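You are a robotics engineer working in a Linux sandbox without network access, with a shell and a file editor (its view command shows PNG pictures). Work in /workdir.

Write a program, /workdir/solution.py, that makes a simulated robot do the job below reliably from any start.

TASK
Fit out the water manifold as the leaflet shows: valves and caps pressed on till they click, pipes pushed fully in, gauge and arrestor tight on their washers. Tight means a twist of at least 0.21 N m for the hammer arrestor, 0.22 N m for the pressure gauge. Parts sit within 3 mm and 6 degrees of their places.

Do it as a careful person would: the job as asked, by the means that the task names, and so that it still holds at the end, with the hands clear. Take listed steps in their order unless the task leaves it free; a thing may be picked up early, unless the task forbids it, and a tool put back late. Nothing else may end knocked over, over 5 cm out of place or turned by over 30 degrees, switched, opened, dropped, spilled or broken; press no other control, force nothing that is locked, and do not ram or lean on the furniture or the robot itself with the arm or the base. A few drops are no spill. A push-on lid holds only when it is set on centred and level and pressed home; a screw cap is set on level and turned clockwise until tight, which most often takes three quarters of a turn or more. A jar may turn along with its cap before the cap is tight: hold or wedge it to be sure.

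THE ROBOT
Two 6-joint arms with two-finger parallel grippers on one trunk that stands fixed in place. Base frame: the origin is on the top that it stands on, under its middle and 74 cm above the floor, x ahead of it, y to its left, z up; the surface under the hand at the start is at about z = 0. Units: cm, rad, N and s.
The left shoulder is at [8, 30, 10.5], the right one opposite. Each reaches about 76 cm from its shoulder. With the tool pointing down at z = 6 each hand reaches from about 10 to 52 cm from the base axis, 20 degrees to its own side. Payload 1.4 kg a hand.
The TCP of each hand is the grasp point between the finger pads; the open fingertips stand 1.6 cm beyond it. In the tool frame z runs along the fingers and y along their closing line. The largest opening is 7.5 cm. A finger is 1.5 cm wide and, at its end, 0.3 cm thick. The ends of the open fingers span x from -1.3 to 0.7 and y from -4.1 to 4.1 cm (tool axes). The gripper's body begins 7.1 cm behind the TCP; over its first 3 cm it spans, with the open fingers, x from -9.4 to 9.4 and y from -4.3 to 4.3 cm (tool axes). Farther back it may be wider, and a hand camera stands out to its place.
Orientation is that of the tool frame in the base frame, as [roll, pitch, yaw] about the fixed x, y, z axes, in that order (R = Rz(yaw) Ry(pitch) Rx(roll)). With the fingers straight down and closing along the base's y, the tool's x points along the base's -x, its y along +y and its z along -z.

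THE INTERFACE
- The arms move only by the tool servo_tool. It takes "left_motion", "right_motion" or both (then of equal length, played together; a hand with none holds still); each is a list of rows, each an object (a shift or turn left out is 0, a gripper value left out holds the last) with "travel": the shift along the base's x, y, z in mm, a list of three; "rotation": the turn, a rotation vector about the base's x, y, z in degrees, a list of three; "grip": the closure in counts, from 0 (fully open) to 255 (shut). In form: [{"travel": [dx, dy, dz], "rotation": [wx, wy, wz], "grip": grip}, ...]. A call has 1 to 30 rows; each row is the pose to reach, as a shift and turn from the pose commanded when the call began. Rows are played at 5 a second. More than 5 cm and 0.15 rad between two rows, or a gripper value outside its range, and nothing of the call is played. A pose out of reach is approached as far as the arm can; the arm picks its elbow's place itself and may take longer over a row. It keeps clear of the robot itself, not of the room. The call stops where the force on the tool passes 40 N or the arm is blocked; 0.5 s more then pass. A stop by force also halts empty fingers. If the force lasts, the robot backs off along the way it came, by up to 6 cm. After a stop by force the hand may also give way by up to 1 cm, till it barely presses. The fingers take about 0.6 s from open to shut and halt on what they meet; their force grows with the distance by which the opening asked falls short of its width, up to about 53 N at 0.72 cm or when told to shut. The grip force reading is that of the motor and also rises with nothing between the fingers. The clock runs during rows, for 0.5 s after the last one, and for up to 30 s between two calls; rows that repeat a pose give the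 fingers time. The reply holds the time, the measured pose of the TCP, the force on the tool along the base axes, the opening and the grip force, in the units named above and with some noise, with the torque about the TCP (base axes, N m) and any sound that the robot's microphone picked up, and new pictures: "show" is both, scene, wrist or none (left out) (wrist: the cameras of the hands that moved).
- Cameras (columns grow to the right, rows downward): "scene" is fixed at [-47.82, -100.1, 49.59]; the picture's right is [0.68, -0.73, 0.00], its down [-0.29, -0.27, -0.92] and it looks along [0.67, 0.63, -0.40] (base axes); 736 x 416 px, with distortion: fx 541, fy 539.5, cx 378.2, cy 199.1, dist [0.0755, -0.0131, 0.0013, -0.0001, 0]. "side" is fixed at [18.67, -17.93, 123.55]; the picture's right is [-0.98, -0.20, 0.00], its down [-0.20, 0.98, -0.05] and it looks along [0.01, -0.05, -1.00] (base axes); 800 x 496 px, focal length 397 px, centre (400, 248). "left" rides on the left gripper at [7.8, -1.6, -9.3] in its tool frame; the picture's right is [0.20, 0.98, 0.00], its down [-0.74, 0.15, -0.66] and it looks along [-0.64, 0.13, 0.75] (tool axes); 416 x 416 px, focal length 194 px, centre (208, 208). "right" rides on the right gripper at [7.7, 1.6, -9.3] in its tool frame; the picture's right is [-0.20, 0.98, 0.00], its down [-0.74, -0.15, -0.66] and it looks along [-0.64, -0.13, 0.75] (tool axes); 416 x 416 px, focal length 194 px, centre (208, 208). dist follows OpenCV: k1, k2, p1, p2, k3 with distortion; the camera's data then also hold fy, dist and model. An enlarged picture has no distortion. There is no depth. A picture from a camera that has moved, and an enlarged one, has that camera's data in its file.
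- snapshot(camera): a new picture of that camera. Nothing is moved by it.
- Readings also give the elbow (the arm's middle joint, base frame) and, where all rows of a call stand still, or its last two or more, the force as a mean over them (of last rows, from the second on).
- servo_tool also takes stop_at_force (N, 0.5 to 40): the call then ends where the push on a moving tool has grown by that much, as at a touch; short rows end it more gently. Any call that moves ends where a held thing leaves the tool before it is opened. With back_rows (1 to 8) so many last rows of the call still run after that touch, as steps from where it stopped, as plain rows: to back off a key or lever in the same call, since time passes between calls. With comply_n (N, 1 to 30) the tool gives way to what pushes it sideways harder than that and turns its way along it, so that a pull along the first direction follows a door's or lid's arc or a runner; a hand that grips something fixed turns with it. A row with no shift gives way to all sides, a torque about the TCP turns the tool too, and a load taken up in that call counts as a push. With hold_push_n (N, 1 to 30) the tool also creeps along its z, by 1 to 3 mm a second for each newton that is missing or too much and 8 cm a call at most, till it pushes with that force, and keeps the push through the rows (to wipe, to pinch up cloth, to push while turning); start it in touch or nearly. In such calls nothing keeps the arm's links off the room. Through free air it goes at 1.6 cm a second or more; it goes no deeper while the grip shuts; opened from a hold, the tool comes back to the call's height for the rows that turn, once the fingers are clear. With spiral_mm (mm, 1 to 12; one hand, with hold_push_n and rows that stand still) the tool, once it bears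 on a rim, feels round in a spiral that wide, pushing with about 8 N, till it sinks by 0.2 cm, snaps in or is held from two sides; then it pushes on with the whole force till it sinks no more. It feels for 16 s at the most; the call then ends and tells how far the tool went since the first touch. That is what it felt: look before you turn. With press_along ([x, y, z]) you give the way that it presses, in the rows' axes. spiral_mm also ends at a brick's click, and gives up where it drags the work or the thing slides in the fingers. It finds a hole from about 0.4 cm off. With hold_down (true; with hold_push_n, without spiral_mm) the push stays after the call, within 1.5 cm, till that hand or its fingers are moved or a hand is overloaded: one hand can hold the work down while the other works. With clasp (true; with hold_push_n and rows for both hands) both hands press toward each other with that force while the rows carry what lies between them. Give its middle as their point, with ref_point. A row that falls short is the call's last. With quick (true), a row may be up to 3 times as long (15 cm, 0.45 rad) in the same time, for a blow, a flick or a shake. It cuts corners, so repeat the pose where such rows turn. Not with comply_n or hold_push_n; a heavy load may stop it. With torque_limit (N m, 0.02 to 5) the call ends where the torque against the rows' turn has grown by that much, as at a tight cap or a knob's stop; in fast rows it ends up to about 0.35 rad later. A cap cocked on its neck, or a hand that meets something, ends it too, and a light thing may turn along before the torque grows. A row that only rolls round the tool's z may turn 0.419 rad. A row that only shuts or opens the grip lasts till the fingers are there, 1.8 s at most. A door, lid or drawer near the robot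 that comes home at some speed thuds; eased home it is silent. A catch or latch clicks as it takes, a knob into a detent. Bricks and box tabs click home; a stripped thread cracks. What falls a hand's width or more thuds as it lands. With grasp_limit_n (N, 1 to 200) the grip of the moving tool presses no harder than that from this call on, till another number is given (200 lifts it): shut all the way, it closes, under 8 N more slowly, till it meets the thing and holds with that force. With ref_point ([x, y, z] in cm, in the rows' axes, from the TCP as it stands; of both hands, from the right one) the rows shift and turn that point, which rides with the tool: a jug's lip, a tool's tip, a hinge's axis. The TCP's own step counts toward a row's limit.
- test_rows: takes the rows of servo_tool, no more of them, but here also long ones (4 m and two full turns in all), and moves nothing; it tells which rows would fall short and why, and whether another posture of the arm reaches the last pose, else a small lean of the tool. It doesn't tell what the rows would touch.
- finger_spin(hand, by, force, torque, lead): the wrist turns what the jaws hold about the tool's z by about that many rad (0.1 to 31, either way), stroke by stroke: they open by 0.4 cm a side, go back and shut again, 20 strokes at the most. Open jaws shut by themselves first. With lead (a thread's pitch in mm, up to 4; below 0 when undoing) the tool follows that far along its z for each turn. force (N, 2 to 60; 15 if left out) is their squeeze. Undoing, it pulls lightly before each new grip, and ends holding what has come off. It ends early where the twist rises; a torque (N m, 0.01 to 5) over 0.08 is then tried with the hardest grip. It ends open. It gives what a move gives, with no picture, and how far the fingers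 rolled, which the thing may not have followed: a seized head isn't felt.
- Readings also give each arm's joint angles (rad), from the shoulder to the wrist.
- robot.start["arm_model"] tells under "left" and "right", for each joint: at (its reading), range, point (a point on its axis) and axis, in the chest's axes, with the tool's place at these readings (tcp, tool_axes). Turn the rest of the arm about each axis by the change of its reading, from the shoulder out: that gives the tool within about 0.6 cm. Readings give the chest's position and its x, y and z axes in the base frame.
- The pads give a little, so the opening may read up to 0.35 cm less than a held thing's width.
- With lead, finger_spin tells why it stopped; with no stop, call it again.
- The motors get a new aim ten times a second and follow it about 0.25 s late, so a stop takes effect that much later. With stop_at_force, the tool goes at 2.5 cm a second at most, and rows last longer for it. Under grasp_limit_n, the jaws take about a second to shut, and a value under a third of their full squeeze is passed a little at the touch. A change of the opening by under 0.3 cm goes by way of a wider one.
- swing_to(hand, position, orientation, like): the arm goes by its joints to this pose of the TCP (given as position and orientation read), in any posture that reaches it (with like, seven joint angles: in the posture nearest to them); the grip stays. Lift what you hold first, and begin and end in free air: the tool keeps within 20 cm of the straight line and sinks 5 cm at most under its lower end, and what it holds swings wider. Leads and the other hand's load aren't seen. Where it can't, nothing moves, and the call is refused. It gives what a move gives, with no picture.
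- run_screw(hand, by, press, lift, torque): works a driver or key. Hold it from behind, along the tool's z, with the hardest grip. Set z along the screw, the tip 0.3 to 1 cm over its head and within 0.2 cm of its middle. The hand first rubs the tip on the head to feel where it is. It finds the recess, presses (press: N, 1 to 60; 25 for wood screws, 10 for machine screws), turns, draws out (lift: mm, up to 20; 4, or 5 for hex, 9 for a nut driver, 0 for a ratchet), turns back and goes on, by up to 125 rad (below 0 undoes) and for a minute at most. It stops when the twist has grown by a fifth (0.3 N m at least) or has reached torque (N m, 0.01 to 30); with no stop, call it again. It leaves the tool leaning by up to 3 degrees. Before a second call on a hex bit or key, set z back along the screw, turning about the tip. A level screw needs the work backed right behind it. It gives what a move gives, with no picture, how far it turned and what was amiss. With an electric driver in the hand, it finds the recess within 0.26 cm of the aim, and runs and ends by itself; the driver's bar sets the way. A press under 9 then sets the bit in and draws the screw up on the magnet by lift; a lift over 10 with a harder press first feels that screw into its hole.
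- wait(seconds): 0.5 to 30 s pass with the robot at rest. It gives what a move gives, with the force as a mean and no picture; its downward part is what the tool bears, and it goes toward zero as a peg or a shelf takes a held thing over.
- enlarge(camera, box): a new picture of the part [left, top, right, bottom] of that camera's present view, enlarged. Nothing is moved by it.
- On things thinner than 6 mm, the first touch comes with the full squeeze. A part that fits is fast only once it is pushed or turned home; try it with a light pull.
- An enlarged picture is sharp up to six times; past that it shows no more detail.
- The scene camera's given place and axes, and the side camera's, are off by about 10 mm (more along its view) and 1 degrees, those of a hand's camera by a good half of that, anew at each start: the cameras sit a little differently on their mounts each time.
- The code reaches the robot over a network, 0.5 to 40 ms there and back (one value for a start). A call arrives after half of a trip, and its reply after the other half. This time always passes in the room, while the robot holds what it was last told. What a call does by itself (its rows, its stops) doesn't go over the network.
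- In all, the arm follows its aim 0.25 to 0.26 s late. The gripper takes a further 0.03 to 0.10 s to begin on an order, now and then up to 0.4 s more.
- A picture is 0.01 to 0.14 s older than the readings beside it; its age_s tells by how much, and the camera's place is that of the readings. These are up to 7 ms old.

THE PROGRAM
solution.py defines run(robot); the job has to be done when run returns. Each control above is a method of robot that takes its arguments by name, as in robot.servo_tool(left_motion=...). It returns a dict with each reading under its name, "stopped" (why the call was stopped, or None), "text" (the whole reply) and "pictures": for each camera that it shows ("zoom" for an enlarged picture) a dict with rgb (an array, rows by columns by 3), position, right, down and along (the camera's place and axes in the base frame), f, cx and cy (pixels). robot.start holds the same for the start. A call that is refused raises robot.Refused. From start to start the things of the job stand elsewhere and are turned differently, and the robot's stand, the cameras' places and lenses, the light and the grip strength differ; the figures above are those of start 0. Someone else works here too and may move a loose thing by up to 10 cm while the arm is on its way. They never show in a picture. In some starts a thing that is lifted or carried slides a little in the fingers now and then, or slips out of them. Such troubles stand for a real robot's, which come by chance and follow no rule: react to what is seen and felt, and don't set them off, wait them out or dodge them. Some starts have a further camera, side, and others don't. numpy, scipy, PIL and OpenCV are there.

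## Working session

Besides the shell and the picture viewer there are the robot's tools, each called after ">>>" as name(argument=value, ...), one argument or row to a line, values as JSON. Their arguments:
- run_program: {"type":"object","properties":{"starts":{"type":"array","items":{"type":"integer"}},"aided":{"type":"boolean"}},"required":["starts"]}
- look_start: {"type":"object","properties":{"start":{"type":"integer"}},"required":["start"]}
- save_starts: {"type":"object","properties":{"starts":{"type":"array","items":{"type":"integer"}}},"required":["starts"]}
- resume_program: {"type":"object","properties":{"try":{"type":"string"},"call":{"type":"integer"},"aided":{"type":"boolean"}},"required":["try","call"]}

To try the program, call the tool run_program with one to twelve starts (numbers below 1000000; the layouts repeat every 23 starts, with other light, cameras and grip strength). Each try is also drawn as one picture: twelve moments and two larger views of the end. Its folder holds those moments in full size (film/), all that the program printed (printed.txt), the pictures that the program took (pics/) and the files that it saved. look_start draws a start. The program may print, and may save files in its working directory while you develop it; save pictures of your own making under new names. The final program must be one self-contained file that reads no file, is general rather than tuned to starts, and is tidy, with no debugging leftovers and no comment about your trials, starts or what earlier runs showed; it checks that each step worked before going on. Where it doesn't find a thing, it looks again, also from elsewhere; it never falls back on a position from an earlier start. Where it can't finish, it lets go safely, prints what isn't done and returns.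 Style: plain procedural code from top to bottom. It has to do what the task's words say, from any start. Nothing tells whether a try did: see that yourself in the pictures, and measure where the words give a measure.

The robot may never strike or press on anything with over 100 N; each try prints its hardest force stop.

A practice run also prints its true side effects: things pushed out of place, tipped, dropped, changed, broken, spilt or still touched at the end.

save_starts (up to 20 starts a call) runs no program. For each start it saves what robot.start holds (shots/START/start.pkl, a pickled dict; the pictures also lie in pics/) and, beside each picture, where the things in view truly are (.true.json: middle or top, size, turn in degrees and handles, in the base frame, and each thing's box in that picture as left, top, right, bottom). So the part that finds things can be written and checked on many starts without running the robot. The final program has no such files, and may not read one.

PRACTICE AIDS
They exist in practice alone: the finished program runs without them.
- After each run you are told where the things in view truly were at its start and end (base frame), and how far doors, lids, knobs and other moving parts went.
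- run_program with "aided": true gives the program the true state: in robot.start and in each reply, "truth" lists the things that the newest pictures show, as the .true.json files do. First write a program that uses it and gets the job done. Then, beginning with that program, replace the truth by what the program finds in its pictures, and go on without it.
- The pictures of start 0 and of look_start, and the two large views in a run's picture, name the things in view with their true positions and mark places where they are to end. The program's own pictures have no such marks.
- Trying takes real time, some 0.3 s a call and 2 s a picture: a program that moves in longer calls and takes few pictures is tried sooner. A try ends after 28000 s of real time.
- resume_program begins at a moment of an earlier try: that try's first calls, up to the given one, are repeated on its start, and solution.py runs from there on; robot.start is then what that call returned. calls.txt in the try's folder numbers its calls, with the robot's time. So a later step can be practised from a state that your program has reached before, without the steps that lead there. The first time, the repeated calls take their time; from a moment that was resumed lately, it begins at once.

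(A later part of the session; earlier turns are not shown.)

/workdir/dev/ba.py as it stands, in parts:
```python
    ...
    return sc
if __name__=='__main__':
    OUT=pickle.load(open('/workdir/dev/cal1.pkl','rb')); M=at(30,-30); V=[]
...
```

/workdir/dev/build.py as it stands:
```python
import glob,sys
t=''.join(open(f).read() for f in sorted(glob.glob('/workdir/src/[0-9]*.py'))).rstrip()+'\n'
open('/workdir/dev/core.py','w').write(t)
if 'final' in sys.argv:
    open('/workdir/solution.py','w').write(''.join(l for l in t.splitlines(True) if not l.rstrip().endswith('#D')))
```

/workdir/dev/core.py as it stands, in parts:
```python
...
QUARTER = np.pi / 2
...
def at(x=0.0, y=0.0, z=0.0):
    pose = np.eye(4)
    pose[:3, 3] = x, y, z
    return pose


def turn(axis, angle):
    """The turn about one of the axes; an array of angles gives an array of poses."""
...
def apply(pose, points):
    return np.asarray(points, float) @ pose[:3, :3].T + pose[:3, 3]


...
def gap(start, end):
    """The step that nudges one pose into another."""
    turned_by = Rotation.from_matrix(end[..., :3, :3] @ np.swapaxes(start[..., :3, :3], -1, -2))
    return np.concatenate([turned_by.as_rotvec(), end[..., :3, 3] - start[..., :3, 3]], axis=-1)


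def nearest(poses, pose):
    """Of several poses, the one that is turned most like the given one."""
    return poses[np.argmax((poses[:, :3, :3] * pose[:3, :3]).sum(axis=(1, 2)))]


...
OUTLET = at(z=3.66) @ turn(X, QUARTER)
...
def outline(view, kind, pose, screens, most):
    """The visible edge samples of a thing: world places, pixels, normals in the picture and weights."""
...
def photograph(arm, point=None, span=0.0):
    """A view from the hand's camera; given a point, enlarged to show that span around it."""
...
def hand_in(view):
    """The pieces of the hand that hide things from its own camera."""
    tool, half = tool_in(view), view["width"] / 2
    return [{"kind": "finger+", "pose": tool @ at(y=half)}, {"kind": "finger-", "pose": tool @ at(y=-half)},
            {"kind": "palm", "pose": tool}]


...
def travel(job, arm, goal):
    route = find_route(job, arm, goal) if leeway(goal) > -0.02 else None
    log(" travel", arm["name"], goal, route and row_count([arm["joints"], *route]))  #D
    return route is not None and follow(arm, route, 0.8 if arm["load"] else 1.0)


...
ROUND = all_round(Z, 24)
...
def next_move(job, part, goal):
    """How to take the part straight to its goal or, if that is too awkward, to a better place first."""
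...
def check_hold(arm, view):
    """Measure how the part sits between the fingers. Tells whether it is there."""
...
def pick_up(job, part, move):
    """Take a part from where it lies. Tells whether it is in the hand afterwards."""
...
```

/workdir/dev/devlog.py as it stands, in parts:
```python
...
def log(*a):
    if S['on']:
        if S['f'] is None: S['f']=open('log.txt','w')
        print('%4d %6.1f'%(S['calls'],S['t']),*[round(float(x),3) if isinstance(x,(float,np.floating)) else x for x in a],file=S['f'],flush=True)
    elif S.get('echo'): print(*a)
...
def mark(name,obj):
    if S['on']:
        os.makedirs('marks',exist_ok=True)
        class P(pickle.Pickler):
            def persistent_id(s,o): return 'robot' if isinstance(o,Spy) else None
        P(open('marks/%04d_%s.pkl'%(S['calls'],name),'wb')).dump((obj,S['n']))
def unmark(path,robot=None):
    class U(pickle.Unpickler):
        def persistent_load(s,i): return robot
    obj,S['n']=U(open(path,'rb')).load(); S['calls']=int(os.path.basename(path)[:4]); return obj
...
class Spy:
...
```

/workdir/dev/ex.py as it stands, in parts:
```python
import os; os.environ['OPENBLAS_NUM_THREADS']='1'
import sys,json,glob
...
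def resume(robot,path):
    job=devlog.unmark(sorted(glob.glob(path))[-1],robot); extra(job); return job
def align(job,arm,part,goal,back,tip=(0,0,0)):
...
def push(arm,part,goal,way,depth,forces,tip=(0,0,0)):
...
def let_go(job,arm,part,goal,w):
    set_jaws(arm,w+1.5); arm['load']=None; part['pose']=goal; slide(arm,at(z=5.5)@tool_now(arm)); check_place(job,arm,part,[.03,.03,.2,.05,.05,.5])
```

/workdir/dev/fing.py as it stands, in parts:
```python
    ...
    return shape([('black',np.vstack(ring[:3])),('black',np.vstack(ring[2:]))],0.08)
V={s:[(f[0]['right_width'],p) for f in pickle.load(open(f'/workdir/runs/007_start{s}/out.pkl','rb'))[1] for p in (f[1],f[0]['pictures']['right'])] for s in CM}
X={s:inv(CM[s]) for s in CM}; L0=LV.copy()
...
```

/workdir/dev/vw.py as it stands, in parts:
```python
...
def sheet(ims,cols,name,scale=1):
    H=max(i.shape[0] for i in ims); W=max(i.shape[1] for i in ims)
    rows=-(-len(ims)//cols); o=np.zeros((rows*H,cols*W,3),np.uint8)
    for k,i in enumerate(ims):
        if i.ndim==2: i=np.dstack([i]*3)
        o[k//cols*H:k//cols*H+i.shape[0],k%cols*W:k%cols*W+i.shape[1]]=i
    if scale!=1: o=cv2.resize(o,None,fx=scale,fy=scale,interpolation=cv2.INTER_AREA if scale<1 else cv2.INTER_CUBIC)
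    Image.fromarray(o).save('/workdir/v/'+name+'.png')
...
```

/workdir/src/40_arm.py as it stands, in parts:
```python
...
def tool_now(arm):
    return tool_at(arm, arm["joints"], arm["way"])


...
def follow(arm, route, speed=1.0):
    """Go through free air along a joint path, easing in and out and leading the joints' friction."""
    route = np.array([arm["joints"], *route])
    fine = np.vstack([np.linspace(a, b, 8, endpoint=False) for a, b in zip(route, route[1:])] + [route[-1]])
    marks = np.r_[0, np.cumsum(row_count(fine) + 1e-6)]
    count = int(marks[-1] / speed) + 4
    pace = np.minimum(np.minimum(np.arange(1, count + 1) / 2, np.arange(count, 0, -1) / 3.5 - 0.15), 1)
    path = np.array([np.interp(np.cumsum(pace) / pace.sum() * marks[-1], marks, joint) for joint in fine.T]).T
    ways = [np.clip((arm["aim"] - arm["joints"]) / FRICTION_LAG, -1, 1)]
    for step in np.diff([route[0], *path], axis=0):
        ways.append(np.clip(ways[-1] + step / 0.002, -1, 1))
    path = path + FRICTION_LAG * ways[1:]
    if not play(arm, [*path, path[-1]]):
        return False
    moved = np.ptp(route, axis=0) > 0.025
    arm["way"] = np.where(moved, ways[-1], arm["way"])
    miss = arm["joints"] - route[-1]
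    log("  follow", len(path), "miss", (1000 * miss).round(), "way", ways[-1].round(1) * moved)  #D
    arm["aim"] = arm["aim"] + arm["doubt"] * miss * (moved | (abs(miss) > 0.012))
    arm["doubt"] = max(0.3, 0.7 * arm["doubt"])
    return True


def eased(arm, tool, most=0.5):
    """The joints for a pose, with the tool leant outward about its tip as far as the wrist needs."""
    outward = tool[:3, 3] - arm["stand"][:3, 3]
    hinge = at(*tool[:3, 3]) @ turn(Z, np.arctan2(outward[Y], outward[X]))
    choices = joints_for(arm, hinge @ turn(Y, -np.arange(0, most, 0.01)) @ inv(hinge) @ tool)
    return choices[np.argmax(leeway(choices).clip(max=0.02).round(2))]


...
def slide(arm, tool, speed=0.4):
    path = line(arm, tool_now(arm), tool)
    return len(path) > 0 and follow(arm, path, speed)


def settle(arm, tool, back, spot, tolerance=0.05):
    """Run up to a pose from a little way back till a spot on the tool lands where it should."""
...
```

```bash
cd /workdir; d=runs/009_start1; grep -v follow $d/log.txt | cut -c1-170 | tail -22; grep follow $d/log.txt | sed -n '1,8p;60,76p'
cat > dev/show.py <<'E'
import sys,os,glob,pickle; sys.path.insert(0,'/workdir/dev')
os.environ['OPENBLAS_NUM_THREADS']='1'
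from core import *; from vw import sheet; import devlog
def rundir(s):
    s=str(s)
    return sorted(glob.glob('/workdir/runs/'+(s if '_' in s else '*_start'+s)))[-1]
def view(d,i): return pickle.load(open(f'{d}/views/{i:04d}.pkl','rb'))
def over(v,fits,k=2):
    im=cv2.resize(v['rgb'],None,fx=k,fy=k,interpolation=cv2.INTER_CUBIC)
    for eye,kind,pose in fits:
        w=dict(v,eye=eye)
        for u in (outline(w,kind,pose,hand_in(w),500)[1]+.5)*k-.5: cv2.circle(im,tuple(int(round(x)) for x in u),1,(0,255,0),-1)
    cv2.putText(im,str(v['id']),(5,15*k),0,.5*k,(255,255,0),k)
    return im
if __name__=='__main__':
    d=rundir(sys.argv[1]); ims=[]
    for a in sys.argv[2:]:
        i=int(a.rstrip('r')); ims.append(over(view(d,i),[] if a[-1]=='r' else [devlog.unmark(f) for f in glob.glob(f'{d}/marks/*_fit{i:04d}*.pkl')]))
    c=min(4,len(ims)); sheet(ims,c,'a',.5 if c>2 else .75)
E
python dev/show.py 1 33 35 40 42r 44 49 48r 53
```

```text
 202  303.4   settle [0.14 0.15 0.  ]
 204  306.7   settle [ 0.08 -0.14  0.06]
 206  310.0   settle [ 0.03 -0.09  0.06]
 208  313.3   settle [-0.09 -0.01 -0.16]
 210  316.6   settle [ 0.01 -0.08 -0.03]
 211  316.6   fix 56 220 0.54 [ 0.   -0.1  -0.07 -0.06 -0.13  0.04]
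 211  316.6 calibrate right 30 [0.64 1.59 2.59]
 212  316.6  check_hold valve 57 0.514 [-0.07 -0.01  0.08 -0.    0.    0.  ] [ 0.59 -0.01  3.65] 2.7
 212  316.6 ALIGN [-0.12 -0.08 -0.39] [ 0.   -0.04 -0.04] direct [ 0.08  0.03 -0.05]
 213  317.9 PUSH 1.9 [-0.07  0.04 -0.38] [-0.05  0.04  1.78] F [0.21 0.42 0.41] w 2.7 [-2. 12.  2. -6. -0. -6.]
 214  319.1 PUSH 1.3 [-0.07  0.03 -0.38] [-0.07  0.04  1.18] F [-0.1   0.38  0.87] w 2.7 [-1. 13.  2. -5. -0. -5.]
 215  320.2 PUSH 0.7 [-0.07  0.03 -0.38] [-0.07  0.07  0.61] F [ 0.24 -0.34  0.97] w 2.7 [-1. 14.  2. -7. -0. -5.]
 216  321.4 PUSH 0.1 [-0.08  0.03 -0.38] [-0.08  0.08  0.05] F [0.55 0.75 3.47] w 2.7 [-1. 15.  2. -8. -0. -5.]
 217  322.5 PUSH 0 [-0.08  0.03 -0.38] [-0.09  0.08  0.05] F [0.62 0.66 3.88] w 2.7 [ -0.  16.   5. -13.  -0.  -5.]
 218  323.9 PUSH F5 [ 0.04 -0.02 -0.19] [-0.01  0.13  0.03] F [-1.26  3.38  7.05] w 2.7 [ -3.  27.  18. -15.  -5.  -4.]
 219  325.2 PUSH F10 [ 0.03  0.04 -0.24] [-0.02  0.15  0.01] F [-0.19  0.74 10.5 ] w 2.7 [ -4.  39.  29. -15. -13.  -6.]
 220  326.6 PUSH F15 [ 0.15 -0.07 -0.45] [-0.07  0.16 -0.01] F [ 0.33  1.74 13.68] w 2.7 [  0.  50.  42. -17. -17.  -6.]
 221  327.9 PUSH F20 [ 0.21 -0.07 -0.21] [-0.03  0.18 -0.06] F [ 0.11 -0.06 18.01] w 2.7 [ -2.  61.  53. -17. -23.  -3.]
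 222  329.2 PUSH F25 [ 0.33 -0.06 -0.42] [-0.1   0.2  -0.08] F [ 0.9   1.53 20.45] w 2.7 [  1.  71.  66. -19. -29.  -4.]
 223  330.6 PUSH F30 [ 0.99  0.14 -0.41] [-0.11  0.45 -0.35] F [ 0.28  0.53 23.19] w 2.7 [ -2.  75.  74. -19. -35.  -7.]
 224  331.9 PUSH F0 [ 0.03  0.04 -0.13] [-0.03  0.1   0.04] F [-0.43  2.79  1.2 ] w 2.7 [ -3.  14.   7. -15.   0.  -2.]
 227  335.2  check_place valve 58 0.505 [-0.09  0.24  0.12 -0.02  0.08  0.06] [-19.02 -23.92   0.06]
   1    3.2   follow 12 miss [ 4.  0.  3. -2.  9.  1.] way [-1. -1.  1. -1.  0. -0.]
   8   10.2   follow 8 miss [-7.  0. -3. 12.  3. -5.] way [ 1.  1.  0.  1. -1.  1.]
  11   13.2   follow 9 miss [ -2.   4.   3. -14.   0.  -8.] way [ 1. -1.  1. -1.  1.  1.]
  14   16.2   follow 8 miss [-4. -2.  1. -6.  2.  2.] way [-1.  1.  1. -1. -1. -1.]
  17   20.1   follow 13 miss [ 3.  0. -5.  6.  0.  1.] way [ 1. -1. -1.  1.  1.  1.]
  20   24.6   follow 17 miss [-1. -4.  5. -6. -1.  5.] way [-1.  0.  1. -1. -1. -1.]
  23   28.2   follow 13 miss [-3. -1. -6.  2. -2.  4.] way [ 1. -1.  1. -1.  1. -1.]
  26   31.9   follow 13 miss [-2.  4. -2.  9.  2. -6.] way [-1.  0.  1.  1. -1.  1.]
 113  178.0   follow 6 miss [ -2. -11.  19. -17.  -0.   0.] way [-0.  0.  1. -1.  0. -0.]
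 115  181.3   follow 6 miss [ 3.  2.  3.  2.  2. -1.] way [ 0. -0. -1.  1.  0.  0.]
 118  189.3   follow 32 miss [-1. -0. -2. -0. -6. -1.] way [ 1.  -1.   1.  -1.  -1.  -0.7]
 121  191.0   follow 4 miss [-2. -6.  1.  6.  2.  1.] way [-0. -0. -0.  0. -0. -0.]
 122  193.0   follow 6 miss [-7. -9.  2. -1. -7. -5.] way [ 0.  1.  1. -1.  0.  0.]
 123  194.5   follow 4 miss [-4.  1. -0.  4. -1.  1.] way [-0. -0. -1.  1. -0. -0.]
 124  196.5   follow 6 miss [ -6.  -5.   9.  -6.  -7. -10.] way [ 1.  0.  1. -1.  0.  0.]
 125  198.0   follow 4 miss [-5.  4. -7. 12.  0. -1.] way [-0. -0. -1.  1. -0. -0.]
 126  200.0   follow 6 miss [  3.  -5.   8. -11.  -3.  -1.] way [ 1.  0.  1. -1.  0.  1.]
 127  201.5   follow 4 miss [-2.  7. -8. 11.  0.  2.] way [-1. -0. -1.  1. -0. -0.]
 128  203.5   follow 6 miss [ -6.  -2.  -6.   2.  -6. -10.] way [ 0.  0.  1. -1.  0.  0.]
 129  205.0   follow 4 miss [-1.  8. -5.  7.  1.  4.] way [-0. -0. -1.  1. -0. -0.]
 130  207.0   follow 6 miss [ -0.  -3.   6. -12.  -4.  -5.] way [ 0.  0.  1. -1.  0.  0.]
 131  208.5   follow 4 miss [-3.  1.  6.  1.  4. -1.] way [-0. -0. -1.  1. -0. -0.]
 132  210.4   follow 6 miss [-2. -4. -3. -2. -4. -7.] way [ 1.  0.  1. -1.  0.  1.]
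 135  212.2   follow 4 miss [-2.  7. -8. 11.  3.  2.] way [-0. -0. -1.  1. -0. -0.]
 136  214.1   follow 6 miss [ -2.  -5.   7. -10.  -6.  -7.] way [ 0.  0.  1. -1.  0.  0.]
```

View /workdir/v/a.png

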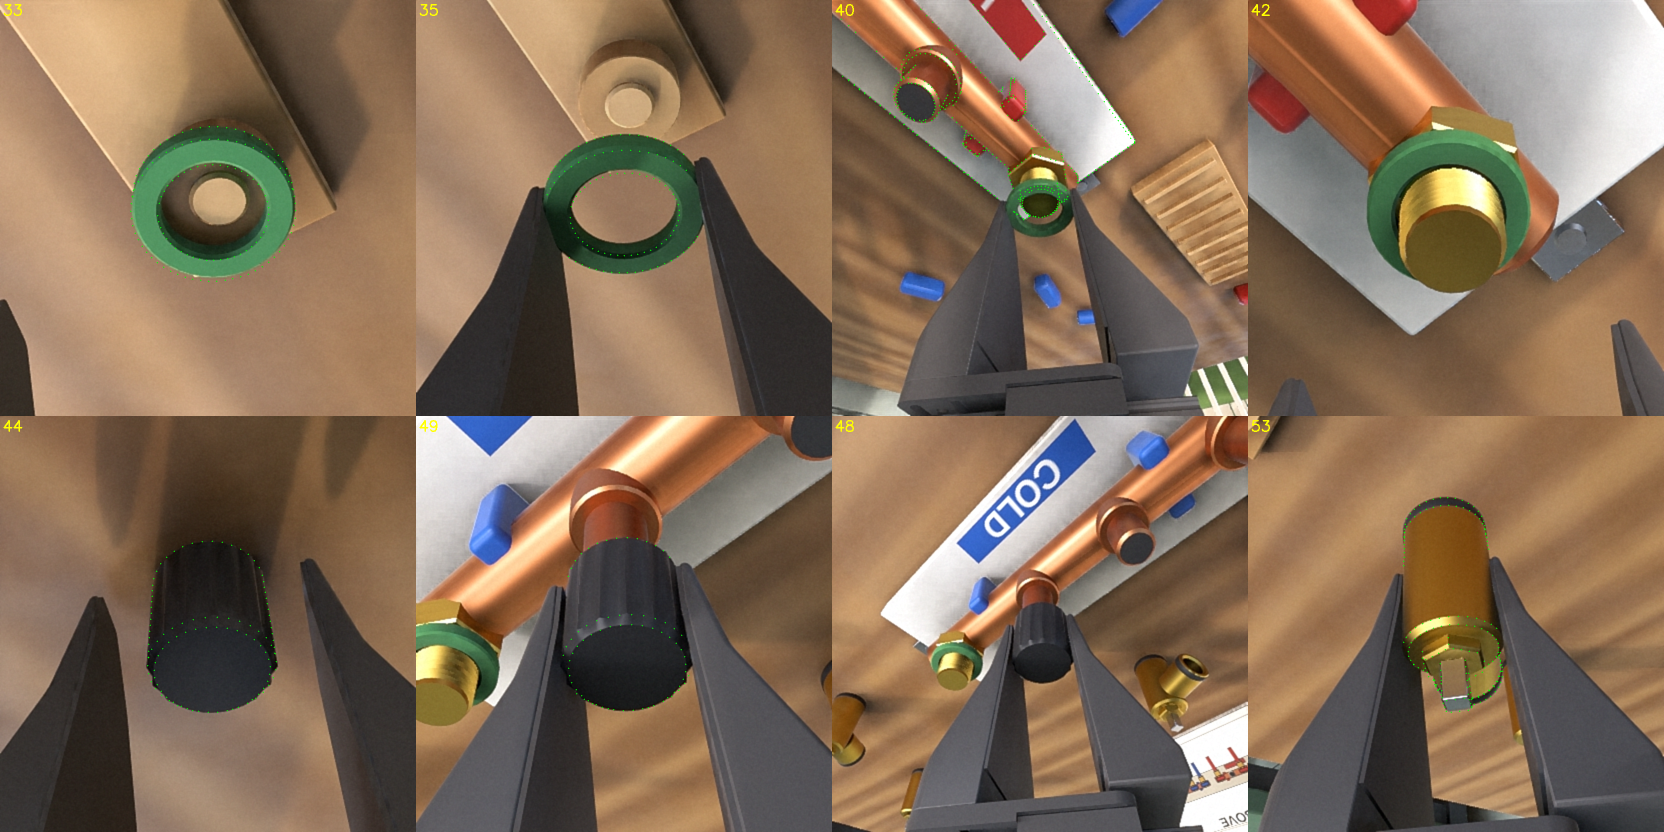

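```bash
cd /workdir; cat >> dev/ex.py <<'E'
def probe(arm,part,goal,way,depth,offs,tip=(0,0,0),into=1.2):
    way=np.array(way,float)
    for o in offs:
        g=at(*o)@goal; log('PROBE',o)
        settle(arm,at(*(-way*depth))@g@inv(part['held']),-1.5*way,apply(part['held'],tip),.07)
        for d in (depth-into/2,depth-into,depth-into-.5):
            slide(arm,at(*(-way*d))@g@inv(part['held']),.2); arm['doubt']=0
            e=gap(goal@at(*tip),tool_now(arm)@part['held']@at(*tip)); log('PUSH',round(d,1),np.degrees(e[:3]),e[3:],'F',arm['force'])
        slide(arm,at(*(-way*(depth+.5)))@goal@inv(part['held']),.2)
def fetch(job,arm,part,goal):
    while True:
        m=next_move(job,part,goal); log('PICK',pick_up(job,part,m)); g=m['end']
        if m['final']: return m
        travel(job,arm,eased(arm,at(z=3)@g@inv(part['held']))); slide(arm,at(z=-.1)@g@inv(part['held']),.2); let_go(job,arm,part,g,m['width'])
E
sed -i 's/arm\["doubt"\] = max(0.3, 0.7 \* arm\["doubt"\])/arm["doubt"] = max(0.3, 0.7 * arm["doubt"])/; s/    arm\["aim"\] = arm\["aim"\] + arm\["doubt"\] \* miss \* (moved | (abs(miss) > 0.012))/    arm["aim"] = arm["aim"] + arm["doubt"] * miss * (moved | (abs(miss) > 0.012)) * (speed > 0.7)/' src/40_arm.py; python dev/build.py
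cat > solution.py <<'E'
import sys
sys.path.insert(0,'/workdir/dev')
from ex import *
def run(robot):
    robot=devlog.Spy(robot); job=resume(robot,'/workdir/runs/009_start1/marks/0170_job.pkl'); arm=job['arms'][0]
    P=lambda k:[p for p in job['parts'] if p['kind']==k]
    part=arm['load']; goal=nearest(at(0,-14.7,5.42)@ROUND,part['pose'])
    probe(arm,part,goal,(0,0,-1),2.5,[(0,.15,0),(0,-.25,0),(.25,0,0),(-.35,0,0)])
    align(job,arm,part,at(z=2.5)@goal,(0,0,1.5)); push(arm,part,goal,(0,0,-1),2.5,[10,13,16,20,0]); let_go(job,arm,part,goal,2.5)
    valve=part=P('valve')[0]; m=fetch(job,arm,part,at(0,-3.9,5.42)@turn(Z,-QUARTER)); goal=m['end']
    align(job,arm,part,at(z=2.5)@goal,(0,0,1.5)); mark('job',job)
    push(arm,part,goal,(0,0,-1),2.5,[5,10,15,20,25,30,0]); let_go(job,arm,part,goal,m['width']); mark('job',job)
    part=P('pipe')[3]; m=fetch(job,arm,part,valve['pose']@OUTLET@at(z=1.5+4.5)@turn(Y,np.pi)@turn(Z,QUARTER)); goal=m['end']
    align(job,arm,part,goal@at(z=-2.7),(-1.5,0,0),(0,0,4.5)); mark('job',job)
    push(arm,part,goal,goal[:3,Z],2.7,[4,8,12,16,20,0],(0,0,4.5)); check_hold(arm,photograph(arm,goal[:3,3],16)); let_go(job,arm,part,goal,m['width']); mark('job',job)
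    part=P('handle')[1]; m=fetch(job,arm,part,valve['pose']@at(z=5.62)); goal=m['end']
    align(job,arm,part,at(z=1.5)@goal,(0,0,1.5)); mark('job',job)
    push(arm,part,goal,(0,0,-1),1.5,[4,8,12,16,20,0]); let_go(job,arm,part,goal,m['width']); mark('job',job)
    part=P('gauge')[0]; m=fetch(job,arm,part,at(0,-21.5,5.95)); goal=m['end']
    align(job,arm,part,at(z=1.6)@goal,(0,0,1.5)); mark('job',job)
    push(arm,part,at(z=.6)@goal,(0,0,-1),1.0,[3]); mark('job',job); photograph(arm,goal[:3,3],10)
E
```

```text
(no output)
```

>>> resume_program(
  try="009_start1",
  call=170,
)

```text
start 1: the program ran to its end; ended at 705 s after 300 calls; force stops 0; side effects: wm gauge is still touched; picture: runs/010_start1/film.png
truly, at the start (base frame, cm): red tee handle middle [24.1, 20.0, 0.9], turned 167.0 degrees; red pipe middle [11.0, 3.4, 0.8], turned -111.0 degrees; red tee handle middle [39.1, -32.1, 0.9], turned -13.0 degrees; red pipe middle [13.5, -4.6, 0.8], turned -62.0 degrees; blue tee handle middle [40.1, 4.6, 0.9], turned -109.0 degrees; blue pipe middle [37.5, 13.9, 0.8], turned -126.0 degrees; blue tee handle middle [48.5, -4.6, 0.9], turned -71.0 degrees; blue pipe middle [18.4, -10.8, 0.8], turned -88.0 degrees; fiber washer middle [21.0, -63.4, 1.8], turned -90.0 degrees; fiber washer middle [20.9, -69.6, 1.8], turned -93.0 degrees; stop valve middle [29.8, -69.0, 3.4], turned 52.0 degrees; stop valve middle [43.2, -74.7, 3.4], turned 124.0 degrees; stop valve middle [21.7, -39.2, 3.4], turned 119.0 degrees; stop valve middle [44.0, -42.8, 3.4], turned -152.0 degrees; blanking cap middle [45.2, -54.7, 1.4], turned 15.0 degrees; blanking cap middle [39.8, -20.7, 1.4], turned 153.0 degrees
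truly, at the end (base frame, cm): red tee handle middle [24.1, 20.0, 0.9], turned 167.0 degrees; red pipe middle [11.0, 3.4, 0.8], turned -111.0 degrees; red pipe middle [13.5, -4.6, 0.8], turned -62.0 degrees; blue tee handle middle [40.1, 4.6, 0.9], turned -109.0 degrees; blue pipe middle [37.5, 13.9, 0.8], turned -126.0 degrees; blue tee handle middle [48.5, -4.6, 0.9], turned -71.0 degrees; blue pipe middle [24.1, -33.9, 9.0], turned -91.0 degrees; fiber washer middle [30.0, -51.5, 5.7], turned -75.0 degrees; fiber washer middle [30.0, -8.5, 5.7], turned 75.0 degrees; stop valve middle [28.8, -33.9, 8.8], turned -90.0 degrees; stop valve middle [43.2, -74.7, 3.4], turned 124.0 degrees; stop valve middle [21.7, -39.2, 3.4], turned 119.0 degrees; stop valve middle [44.0, -42.8, 3.4], turned -152.0 degrees; blanking cap middle [30.0, -44.7, 6.8], turned 108.0 degrees; blanking cap middle [39.8, -20.7, 1.4], turned 153.0 degrees; hammer arrestor middle [46.4, -17.8, 4.4], turned -141.0 degrees
```

```bash
cd /workdir; d=$(ls -d runs/* | tail -1); echo $d; grep -E "PUSH|PROBE|>>|plan|check_place|PICK|Error" $d/log.txt | cut -c1-150; ls $d/marks | grep job
```

```text
runs/010_start1
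 170    0.0 PROBE (0, 0.15, 0)
 179  276.3 PUSH 1.9 [-0.31 -0.14  0.14] [0.06 0.1  2.04] F [ 0.7 -2.2  2.3]
 180  277.9 PUSH 1.3 [-0.12 -0.04 -0.03] [-0.02  0.03  1.33] F [-0.4  0.5  2.1]
 181  279.4 PUSH 0.8 [-0.07  0.06  0.03] [0.05 0.08 0.83] F [0.8 0.2 1.4]
 182  281.4 PROBE (0, -0.25, 0)
 187  289.9 PUSH 1.9 [-0.25 -0.29  0.14] [ 0.12 -0.32  2.17] F [ 1.6 -0.2  4.1]
 188  291.5 PUSH 1.3 [-0.29 -0.59 -0.03] [ 0.1  -0.36  2.13] F [ 0.9 -0.6  9.6]
 189  293.2 PUSH 0.8 [-0.45 -0.89 -0.03] [ 0.09 -0.38  2.14] F [ 4.6 -2.8 14. ]
 190  295.0 PROBE (0.25, 0, 0)
 201  314.0 PUSH 1.9 [-0.02 -0.08  0.35] [0.47 0.01 2.21] F [ 1.9 -2.1  6.2]
 202  315.8 PUSH 1.3 [-0.21 -0.43 -0.05] [ 0.38 -0.1   2.19] F [ 5.2 -2.7 10.2]
 203  317.5 PUSH 0.8 [-0.68 -0.7   0.23] [0.45 0.04 2.14] F [ 3.4 -2.4 13. ]
 204  319.3 PROBE (-0.35, 0, 0)
 209  327.8 PUSH 1.9 [-0.19 -0.65 -0.05] [-0.06 -0.07  2.06] F [ 2.6 -0.6  3. ]
 210  329.4 PUSH 1.3 [-0.2  -0.77  0.24] [ 0.02 -0.03  1.77] F [-0.1 -0.2  4.2]
 211  331.1 PUSH 0.8 [-0.09 -0.57  0.07] [-0.01 -0.    0.76] F [0.5 1.  1.2]
 228  353.9 PUSH 1.9 [-0.07 -0.04  0.02] [ 0.02 -0.01  1.73] F [ 1.13 -0.54  1.75] w 2.44 [ 1. 10.  2. -5. -1.  0.]
 229  355.0 PUSH 1.3 [-0.13 -0.14  0.02] [ 0.01 -0.02  1.12] F [ 1.34 -0.39  2.18] w 2.44 [ 1. 12.  0. -2. -1.  1.]
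 230  356.2 PUSH 0.7 [-0.18 -0.24  0.02] [ 0.01 -0.    0.6 ] F [0.25 0.38 1.91] w 2.44 [ 1. 15.  0. -3. -1.  1.]
 231  357.3 PUSH 0.1 [-0.18 -0.24  0.02] [-0.01  0.01  0.15] F [-1.35  1.1   2.82] w 2.44 [ 1. 17.  4. -9. -1.  1.]
 232  358.5 PUSH 0 [-0.18 -0.24  0.02] [-0.    0.01  0.15] F [-1.46  1.48  2.86] w 2.44 [  1.  17.   8. -13.  -1.   0.]
 233  359.8    >> servo_tool heard: snap
 233  359.8 PUSH F10 [-0.07 -0.04  0.02] [-0.02  0.   -0.04] F [-1.28  2.05  9.49] w 2.44 [  1.  40.  27. -48.  -1.   0.]
 234  361.1 PUSH F13 [-0.07 -0.04  0.02] [-0.01  0.01 -0.06] F [-1.27  1.19 12.68] w 2.44 [  0.  48.  34. -59.  -0.  -0.]
 235  362.5 PUSH F16 [-0.15  0.06 -0.09] [ 0.    0.02 -0.08] F [-0.66  1.06 15.95] w 2.44 [ -1.  55.  41. -71.  -2.  -4.]
 236  363.8 PUSH F20 [-0.15  0.07 -0.26] [ 0.    0.05 -0.09] F [-1.73  1.24 17.53] w 2.44 [ -1.  66.  48. -85.  -2.  -7.]
 237  365.2 PUSH F0 [-0.14  0.07 -0.38] [0.   0.06 0.01] F [-2.01  2.    1.27] w 2.44 [ -1.  12.   7. -12.  -4.  -8.]
 240  368.5  check_place cap 54 0.382 [-0.52 -0.05 -0.    0.05  0.11  0.  ] [  0.05 -14.59   5.42]
 240  368.5 plan valve 795 4 [np.float64(inf), np.float64(6.467114302272408), np.float64(12.460441289935158), np.float64(18.464583862520545)] right [0
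 243  373.4  check_place valve 55 0.558 [ 0.07  0.06 -0.29  0.02 -0.09 -0.01] [ -1.12 -38.35  -0.01]
 247  378.8  check_place valve 56 0.562 [ 0.01  0.02 -0.51 -0.04  0.07 -0.04] [ -1.16 -38.28  -0.06]
 254  388.7 PICK True
 259  397.7  check_place valve 58 0.515 [-0.33  0.46  0.73  0.02  0.06  0.09] [-18.98 -23.94   0.09]
 259  397.7 plan valve 58 2 [np.float64(0.23084699194457772)] right [0.21 0.02] [[-1.53 -0.09  2.24  0.96  0.01  1.56]
 262  405.5  check_place valve 59 0.504 [ 0.04  0.06 -0.15 -0.02 -0.03 -0.03] [-19.   -23.97   0.06]
 266  410.8  check_place valve 60 0.58 [-0.04 -0.03  0.23  0.01 -0.01  0.03] [-18.99 -23.98   0.1 ]
 269  414.2 PICK True
 284  437.6 PUSH 1.9 [ 0.49 -0.26  0.05] [0.04 0.08 2.  ] F [ 1.19 -0.4   1.6 ] w 2.73 [  2.   8.  11. -14.   9.   5.]
 285  438.7 PUSH 1.3 [ 0.38 -0.26  0.05] [0.05 0.05 1.25] F [ 0.83 -0.43  0.81] w 2.73 [ 2. 10.  5. -8.  7.  5.]
 286  439.9 PUSH 0.7 [ 0.38 -0.37  0.05] [0.05 0.03 0.58] F [-0.38  0.14  0.8 ] w 2.73 [ 2. 14.  1. -3.  7.  6.]
 287  441.0 PUSH 0.1 [ 0.38 -0.26 -0.  ] [ 0.08 -0.02  0.07] F [ 0.88 -0.01  2.43] w 2.73 [ 4. 11.  7. -8.  7.  6.]
 288  442.2 PUSH 0 [ 0.38 -0.26 -0.  ] [ 0.07 -0.05  0.06] F [1.65 0.26 3.13] w 2.73 [  5.  12.  10. -12.   7.   7.]
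 289  443.5    >> servo_tool heard: snap
 289  443.5 PUSH F5 [ 0.27 -0.26  0.05] [ 0.1   0.03 -0.03] F [-0.19 -0.96  4.7 ] w 2.73 [  0.  23.  18. -30.   2.   4.]
 290  444.9 PUSH F10 [ 0.38 -0.26  0.17] [ 0.1   0.05 -0.05] F [-0.07 -0.5   9.83] w 2.73 [  1.  34.  29. -52.   2.   6.]
 291  446.2 PUSH F15 [ 0.38 -0.26  0.17] [ 0.11  0.06 -0.08] F [ 0.05 -1.21 14.11] w 2.73 [  0.  46.  39. -73.  -1.   6.]
 292  447.6 PUSH F20 [ 0.38 -0.26  0.17] [ 0.12  0.06 -0.13] F [ 0.89 -0.75 18.83] w 2.7 [  0.  57.  48. -93.  -3.   5.]
 293  448.9 PUSH F25 [ 0.49 -0.26  0.17] [ 0.13  0.06 -0.17] F [ 0.79 -0.17 23.79] w 2.7 [   2.   67.   59. -114.   -3.    7.]
 294  450.2 PUSH F30 [ 0.49 -0.2   0.05] [ 0.09  0.01 -0.24] F [-0.09  0.01 26.65] w 2.7 [   4.   79.   67. -134.   -6.    7.]
 295  451.6 PUSH F0 [ 0.27 -0.26  0.05] [ 0.05 -0.01 -0.02] F [0.83 0.41 2.01] w 2.7 [ 2. 13.  6. -8.  5.  5.]
 298  454.9  check_place valve 66 0.433 [ 0.2  -0.3  -0.24  0.   -0.01 -0.07] [ 0.   -3.91  5.35]
 298  454.9 plan pipe 293 2 [np.float64(0.529256343228538)] right [0.16 0.13] [[ 1.02 -0.13  2.36  0.81  0.13  0.95]
 301  459.8  check_place pipe 67 0.549 [-0.    0.07  0.3   0.02 -0.05  0.01] [-11.58  19.15   0.81]
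 309  471.7  check_place pipe 68 0.538 [-0.01  0.15  0.12 -0.06  0.07  0.04] [-11.65  19.21   0.85]
 312  475.1 PICK True
 313  478.5    >> servo_tool right hand out of reach, approached as far as the arm can: row 13 (row 13: the arm would meet the robot's body; short by 
 316  479.8    >> servo_tool right hand out of reach, approached as far as the arm can: row 3 (row 3: the arm would meet the robot's body; short by 0.
 352  530.9 PUSH 2.1 [-0.24  0.81 -0.4 ] [-2.1  -0.15  0.22] F [-3.32  0.36 -3.8 ] w 1.45 [  2.  -6.  11. -30.  -3.  -1.]
 353  532.1 PUSH 1.5 [-0.03  1.5  -0.36] [-1.89 -0.06  0.13] F [-3.38 -0.18 -4.17] w 1.45 [  3.  -2.   9. -44.  -2.   2.]
 354  533.2 PUSH 0.9 [ 0.02  1.67 -0.46] [-1.42 -0.01  0.16] F [-3.69 -0.28 -2.94] w 1.45 [  1.   1.   9. -51.  -3.  -2.]
 355  534.4 PUSH 0.3 [-0.09  1.51 -0.36] [-0.77 -0.05  0.13] F [-3.04 -0.26 -2.67] w 1.45 [  2.   2.   7. -46.  -4.   0.]
 356  535.5 PUSH 0 [-0.09  1.52 -0.36] [-0.45 -0.07  0.13] F [-3.    0.38 -2.31] w 1.45 [  3.   1.   8. -46.  -4.   1.]
 357  536.9 PUSH F4 [-0.24  0.44 -0.05] [ 0.24 -0.01  0.21] F [-5.56 -0.02 -4.19] w 1.45 [  -4.   -8.   -0. -121.  -18.   -2.]
 358  538.2 PUSH F8 [-0.28  0.1  -0.3 ] [ 0.34 -0.07  0.26] F [-9.95  1.7  -5.49] w 1.45 [  -1.   -7.  -11. -216.  -34.   -5.]
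 359  539.5 PUSH F12 [-0.28  0.05 -0.18] [ 0.44 -0.07  0.29] F [-14.63   2.11  -5.35] w 1.45 [  -0.  -10.  -19. -314.  -50.   -3.]
 360  540.9 PUSH F16 [-0.16 -0.18 -0.16] [ 0.53 -0.07  0.32] F [-18.09   0.64  -5.62] w 1.45 [   3.  -11.  -29. -410.  -63.   -2.]
 361  542.7    >> servo_tool stopped in row 4 (right hand): the arm was blocked; the commanded pose is now the measured one
 361  542.7 PUSH F20 [-0.02  3.89 -0.63] [-1.25  0.01 -0.09] F [-17.85   1.74  -3.75] w 1.45 [0. 0. 0. 0. 0. 0.]
 362  544.1 PUSH F0 [ 0.05  0.17 -0.23] [ 0.17 -0.03 -0.04] F [-1.26 -0.55  4.57] w 1.45 [  1.  -1.  -5. -10.   4.   1.]
 366  547.2  check_place pipe 79 0.502 [ 0.    0.54 -0.19  0.05  0.04  0.05] [-5.97 -3.85  9.02]
 366  547.2 plan handle 42 3 [np.float64(0.8086544595371911)] right [0.01 0.8 ] [[-0.08  0.46  1.68  1.   -0.01  0.11]
 369  551.0  check_place handle 80 0.537 [ 0.02  0.    0.02 -0.    0.03  0.01] [ 9.1  -2.07  0.01]
 383  574.6  check_place handle 81 0.053 [-0.    0.   -5.57 -0.31 -0.36 -0.  ] [ 8.79 -2.43  0.01]
 398  600.3 PICK False
 414  622.5 PUSH 0.9 [-0.82 -0.43 -0.09] [ 0.42 -0.04  1.14] F [ 0.43 -1.08  1.15] w 0.0 [-11. -14.  24. -13. -11. -13.]
 415  623.7 PUSH 0.3 [-0.71 -0.2   0.  ] [ 0.36 -0.03  0.54] F [ 2.05 -1.56  2.07] w 0.0 [-10. -15.  26. -16. -11. -11.]
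 416  624.8 PUSH 0 [-0.71 -0.09 -0.01] [ 0.31 -0.01  0.21] F [ 1.71 -0.75  1.28] w 0.0 [-11. -13.  24. -17. -11. -11.]
 417  626.2 PUSH F4 [-1.23  0.35 -0.16] [ 0.16 -0.2  -0.07] F [-0.04  0.07  1.18] w 0.0 [-10.  -4.  26. -14.  -8. -14.]
 418  627.5 PUSH F8 [-1.6   1.53 -0.1 ] [-0.1  -0.35 -0.63] F [-1.63  0.29  0.29] w 0.0 [-12.  -5.  24. -12.  -5. -14.]
 419  628.9 PUSH F12 [-2.26  2.69 -0.11] [-0.34 -0.6  -1.1 ] F [-0.77 -0.17  1.19] w 0.0 [-12.  -6.  26. -12.  -7. -15.]
 420  630.2 PUSH F16 [-2.52  3.63 -0.1 ] [-0.6  -0.77 -1.53] F [-0.94  0.27  3.02] w 0.0 [-10.  -4.  26. -10.  -1. -14.]
 421  631.5 PUSH F20 [-2.47  3.86 -0.01] [-0.62 -0.77 -1.56] F [-2.48  1.28  4.  ] w 0.0 [-10.   2.  39. -14.  13. -13.]
 422  632.9 PUSH F0 [-1.61  1.52  0.01] [-0.19 -0.26 -0.75] F [ 0.09 -1.   -2.35] w 0.0 [-14. -19.  -5.  -4. -35. -13.]
 425  636.2  check_place handle 87 0.125 [ 0.76  0.14  3.34  0.01 -0.01  0.67] [-0.02 -3.94 11.63]
 425  636.2 plan gauge 638 2 [np.float64(0.09759542312288526)] right [0.  0.1] [[ 0.81 -0.15  2.32  0.97 -0.02 -0.01]
 428  642.8  check_place gauge 88 0.585 [-0.02  0.08 -0.   -0.44  0.34 -0.04] [-12.84  12.84  -0.04]
 436  654.9  check_place gauge 89 0.626 [ 0.01  0.08 -0.    0.05  0.02  0.04] [-12.79  12.86  -0.  ]
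 451  679.3 PICK True
 467  702.8 PUSH 0.4 [0.28 0.02 0.19] [0.09 0.03 0.07] F [ 3.44 -3.18  1.52] w 5.05 [ 1. -5.  3. -4.  4.  3.]
 468  703.9 PUSH 0 [ 0.2  -0.06  0.19] [0.1  0.02 0.05] F [ 6.13 -5.16  6.67] w 5.05 [  1.  -1.  16. -17.   4.   3.]
 469  705.2 PUSH F3 [0.12 0.01 0.3 ] [0.14 0.04 0.  ] F [ 2.61 -3.4   7.36] w 5.05 [ -2.   8.  21. -28.   3.   2.]
0283_job.pkl
0298_job.pkl
0351_job.pkl
0366_job.pkl
0413_job.pkl
0425_job.pkl
0466_job.pkl
0469_job.pkl
```

```bash
cd /workdir; python dev/show.py 1 80 81 82 79 77 78 89 98; sed -n '/^ 361/,/^ 384/p' runs/010_start1/log.txt | cut -c1-200; grep -E "^ 31[2-6]" runs/010_start1/log.txt
```

```text
 361  542.7    >> servo_tool stopped in row 4 (right hand): the arm was blocked; the commanded pose is now the measured one
 361  542.7 PUSH F20 [-0.02  3.89 -0.63] [-1.25  0.01 -0.09] F [-17.85   1.74  -3.75] w 1.45 [0. 0. 0. 0. 0. 0.]
 362  544.1 PUSH F0 [ 0.05  0.17 -0.23] [ 0.17 -0.03 -0.04] F [-1.26 -0.55  4.57] w 1.45 [  1.  -1.  -5. -10.   4.   1.]
 363  544.1  check_hold pipe 78 0.426 [ 0.26  1.51  1.34 -0.03 -0.09  0.31] [-2.16 -0.11  1.49] 1.45
 365  547.2   follow 6 miss [  1.  -6.  22. -86.  -2.   0.] way [ 0.  0. -1.  1.  0.  0.]
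 366  547.2  check_place pipe 79 0.502 [ 0.    0.54 -0.19  0.05  0.04  0.05] [-5.97 -3.85  9.02]
 366  547.2 plan handle 42 3 [np.float64(0.8086544595371911)] right [0.01 0.8 ] [[-0.08  0.46  1.68  1.   -0.01  0.11]
 [-0.34 -0.08  1.89  1.33 -0.01  1.21]]
 367  548.8  travel right [-0.08  0.42  1.57  1.15 -0.01  0.11] [0.   3.63 0.  ]
 368  551.0   follow 7 miss [  6.  -6.   4. -82.   7.  -6.] way [ 1.  1. -1. -1.  1.  1.]
 369  551.0  check_place handle 80 0.537 [ 0.02  0.    0.02 -0.    0.03  0.01] [ 9.1  -2.07  0.01]
 371  554.4   follow 5 miss [ 4.  4. -4. -5.  5.  2.] way [ 0.  0.  1.  0. -1.  0.]
 372  556.3   follow 6 miss [ -1.  -1.  -2. -19.  17.   0.] way [-0.  0.  1. -1.  0. -0.]
 372  556.3   settle [ 0.52 -0.43  0.  ]
 373  558.1   follow 5 miss [  2.   6.  -4. -11.  10.  -3.] way [ 0. -0. -1.  1. -1.  0.]
 374  560.0   follow 6 miss [ -3.  -2.  -2. -12.  21.  -1.] way [-0.  0.  1. -1.  0. -0.]
 374  560.0   settle [ 0.17 -0.43  0.07]
 375  561.8   follow 5 miss [  3.   3.  -5. -13.   8.   2.] way [ 0. -0. -1.  1. -1.  0.]
 376  563.7   follow 6 miss [ -4. -17.   0. -12.  19.  -1.] way [-0.  0.  1. -1.  0. -0.]
 376  563.7   settle [ 0.19 -0.35  0.47]
 377  565.2   follow 4 miss [  6.   7. -11.  -7.   9.   0.] way [ 0. -0. -1.  1. -1.  0.]
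 378  567.2   follow 6 miss [ 10. -17. -38.   6.  -0.  14.] way [-0.  0.  1. -1. -0. -0.]
 378  567.2   settle [0.99 0.53 1.2 ]
 379  568.7   follow 4 miss [ 3.  7. -8. -9.  1. -0.] way [ 0. -0. -0.  1. -0.  0.]
 380  570.9   follow 7 miss [ 13. -25. -41.   9.  -8.  16.] way [-1.  0.  1. -1.  0. -0.]
 380  570.9   settle [0.82 0.69 1.18]
 381  572.4   follow 4 miss [  5.   4.  -9. -11.  -1.   0.] way [ 0. -0. -0.  1. -0.  0.]
 382  574.6   follow 7 miss [ 15. -37. -41.   1. -14.  15.] way [-1.  1.  1. -1.  0. -1.]
 382  574.6   settle [0.85 0.65 1.19]
 383  574.6  check_place handle 81 0.053 [-0.    0.   -5.57 -0.31 -0.36 -0.  ] [ 8.79 -2.43  0.01]
 384  576.2   follow 4 miss [ -3.   1.  -6. -10.  -2.  -4.] way [ 0.  0. -0.  1.  0.  0.]
 312  475.1  check_hold pipe 69 0.574 [-0.14  0.61 -0.79 -0.07  0.04 -0.08] [-2.15  0.03  1.21] 1.45
 312  475.1 PICK True
 312  475.1  travel right [-0.3  -0.6   2.33  1.24 -0.07 -0.31] [0.87 5.3  0.87]
 313  478.5    >> servo_tool right hand out of reach, approached as far as the arm can: row 13 (row 13: the arm would meet the robot's body; short by 0.4 cm and 0.0 rad)
 313  478.5   follow 13 miss [ -8.  -4. -20.  14.   2.  -2.] way [-1. -1.  1. -1. -1. -1.]
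 314  478.5   fix 70 225 0.45 [-0.01 -0.15 -0.03  0.02 -0.03  0.09]
 314  478.5 calibrate right 33 [0.55 1.63 2.95]
 315  478.5  check_hold pipe 71 0.64 [ 0.14  0.25  0.71  0.04 -0.05 -0.04] [-2.11 -0.02  1.17] 1.45
 315  478.5 ALIGN [-0.32 -0.18 -1.06] [-1.49 -0.31  0.61] direct [-1.49 -0.29  0.55]
 316  479.8    >> servo_tool right hand out of reach, approached as far as the arm can: row 3 (row 3: the arm would meet the robot's body; short by 0.3 cm and 0.017 rad)
 316  479.8   follow 4 miss [ -5.   1. -22.  16.  14.   1.] way [ 0. -0.  0. -0. -0. -0.]Traceback (most recent call last):
  File "/workdir/dev/show.py", line 18, in <module>
    i=int(a.rstrip('r')); ims.append(over(view(d,i),[] if a[-1]=='r' else [devlog.unmark(f) for f in glob.glob(f'{d}/marks/*_fit{i:04d}*.pkl')]))
                                          ~~~~^^^^^
  File "/workdir/dev/show.py", line 7, in view
    def view(d,i): return pickle.load(open(f'{d}/views/{i:04d}.pkl','rb'))
                                      ~~~~^^^^^^^^^^^^^^^^^^^^^^^^^^^^^^^
FileNotFoundError: [Errno 2] No such file or directory: '/workdir/runs/010_start1/views/0098.pkl'
```

View /workdir/v/a.png

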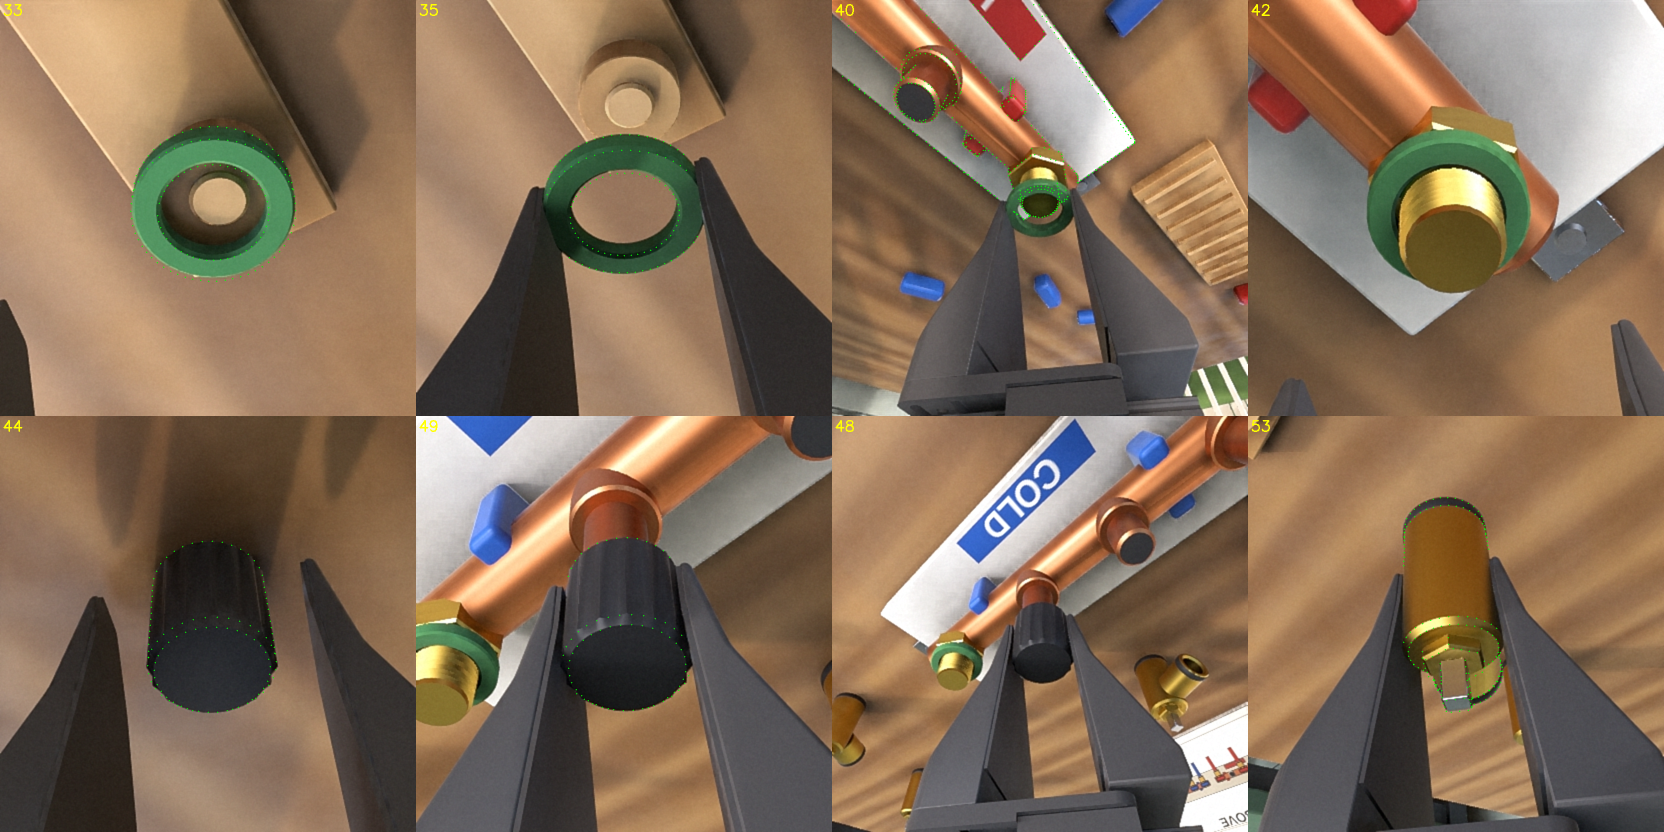

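```bash
cd /workdir; sed -i 's/^if __name__==.__main__.:/&\n    os.system("rm -f \/workdir\/v\/a.png")/' dev/show.py; python dev/show.py 1 80 81 82 79 77 78 89 97
```

```text
Traceback (most recent call last):
  File "/workdir/dev/show.py", line 19, in <module>
    i=int(a.rstrip('r')); ims.append(over(view(d,i),[] if a[-1]=='r' else [devlog.unmark(f) for f in glob.glob(f'{d}/marks/*_fit{i:04d}*.pkl')]))
                                          ~~~~^^^^^
  File "/workdir/dev/show.py", line 7, in view
    def view(d,i): return pickle.load(open(f'{d}/views/{i:04d}.pkl','rb'))
                                      ~~~~^^^^^^^^^^^^^^^^^^^^^^^^^^^^^^^
FileNotFoundError: [Errno 2] No such file or directory: '/workdir/runs/010_start1/views/0097.pkl'
```

View /workdir/v/a.png

```text
The path /workdir/v/a.png does not exist. Please provide a valid path.
```

```bash
cd /workdir; n=$(ls runs/010_start1/views | tail -1 | cut -c1-4); python dev/show.py 1 80 81 82 79 77 78 89 $n
```

```text
(no output)
```

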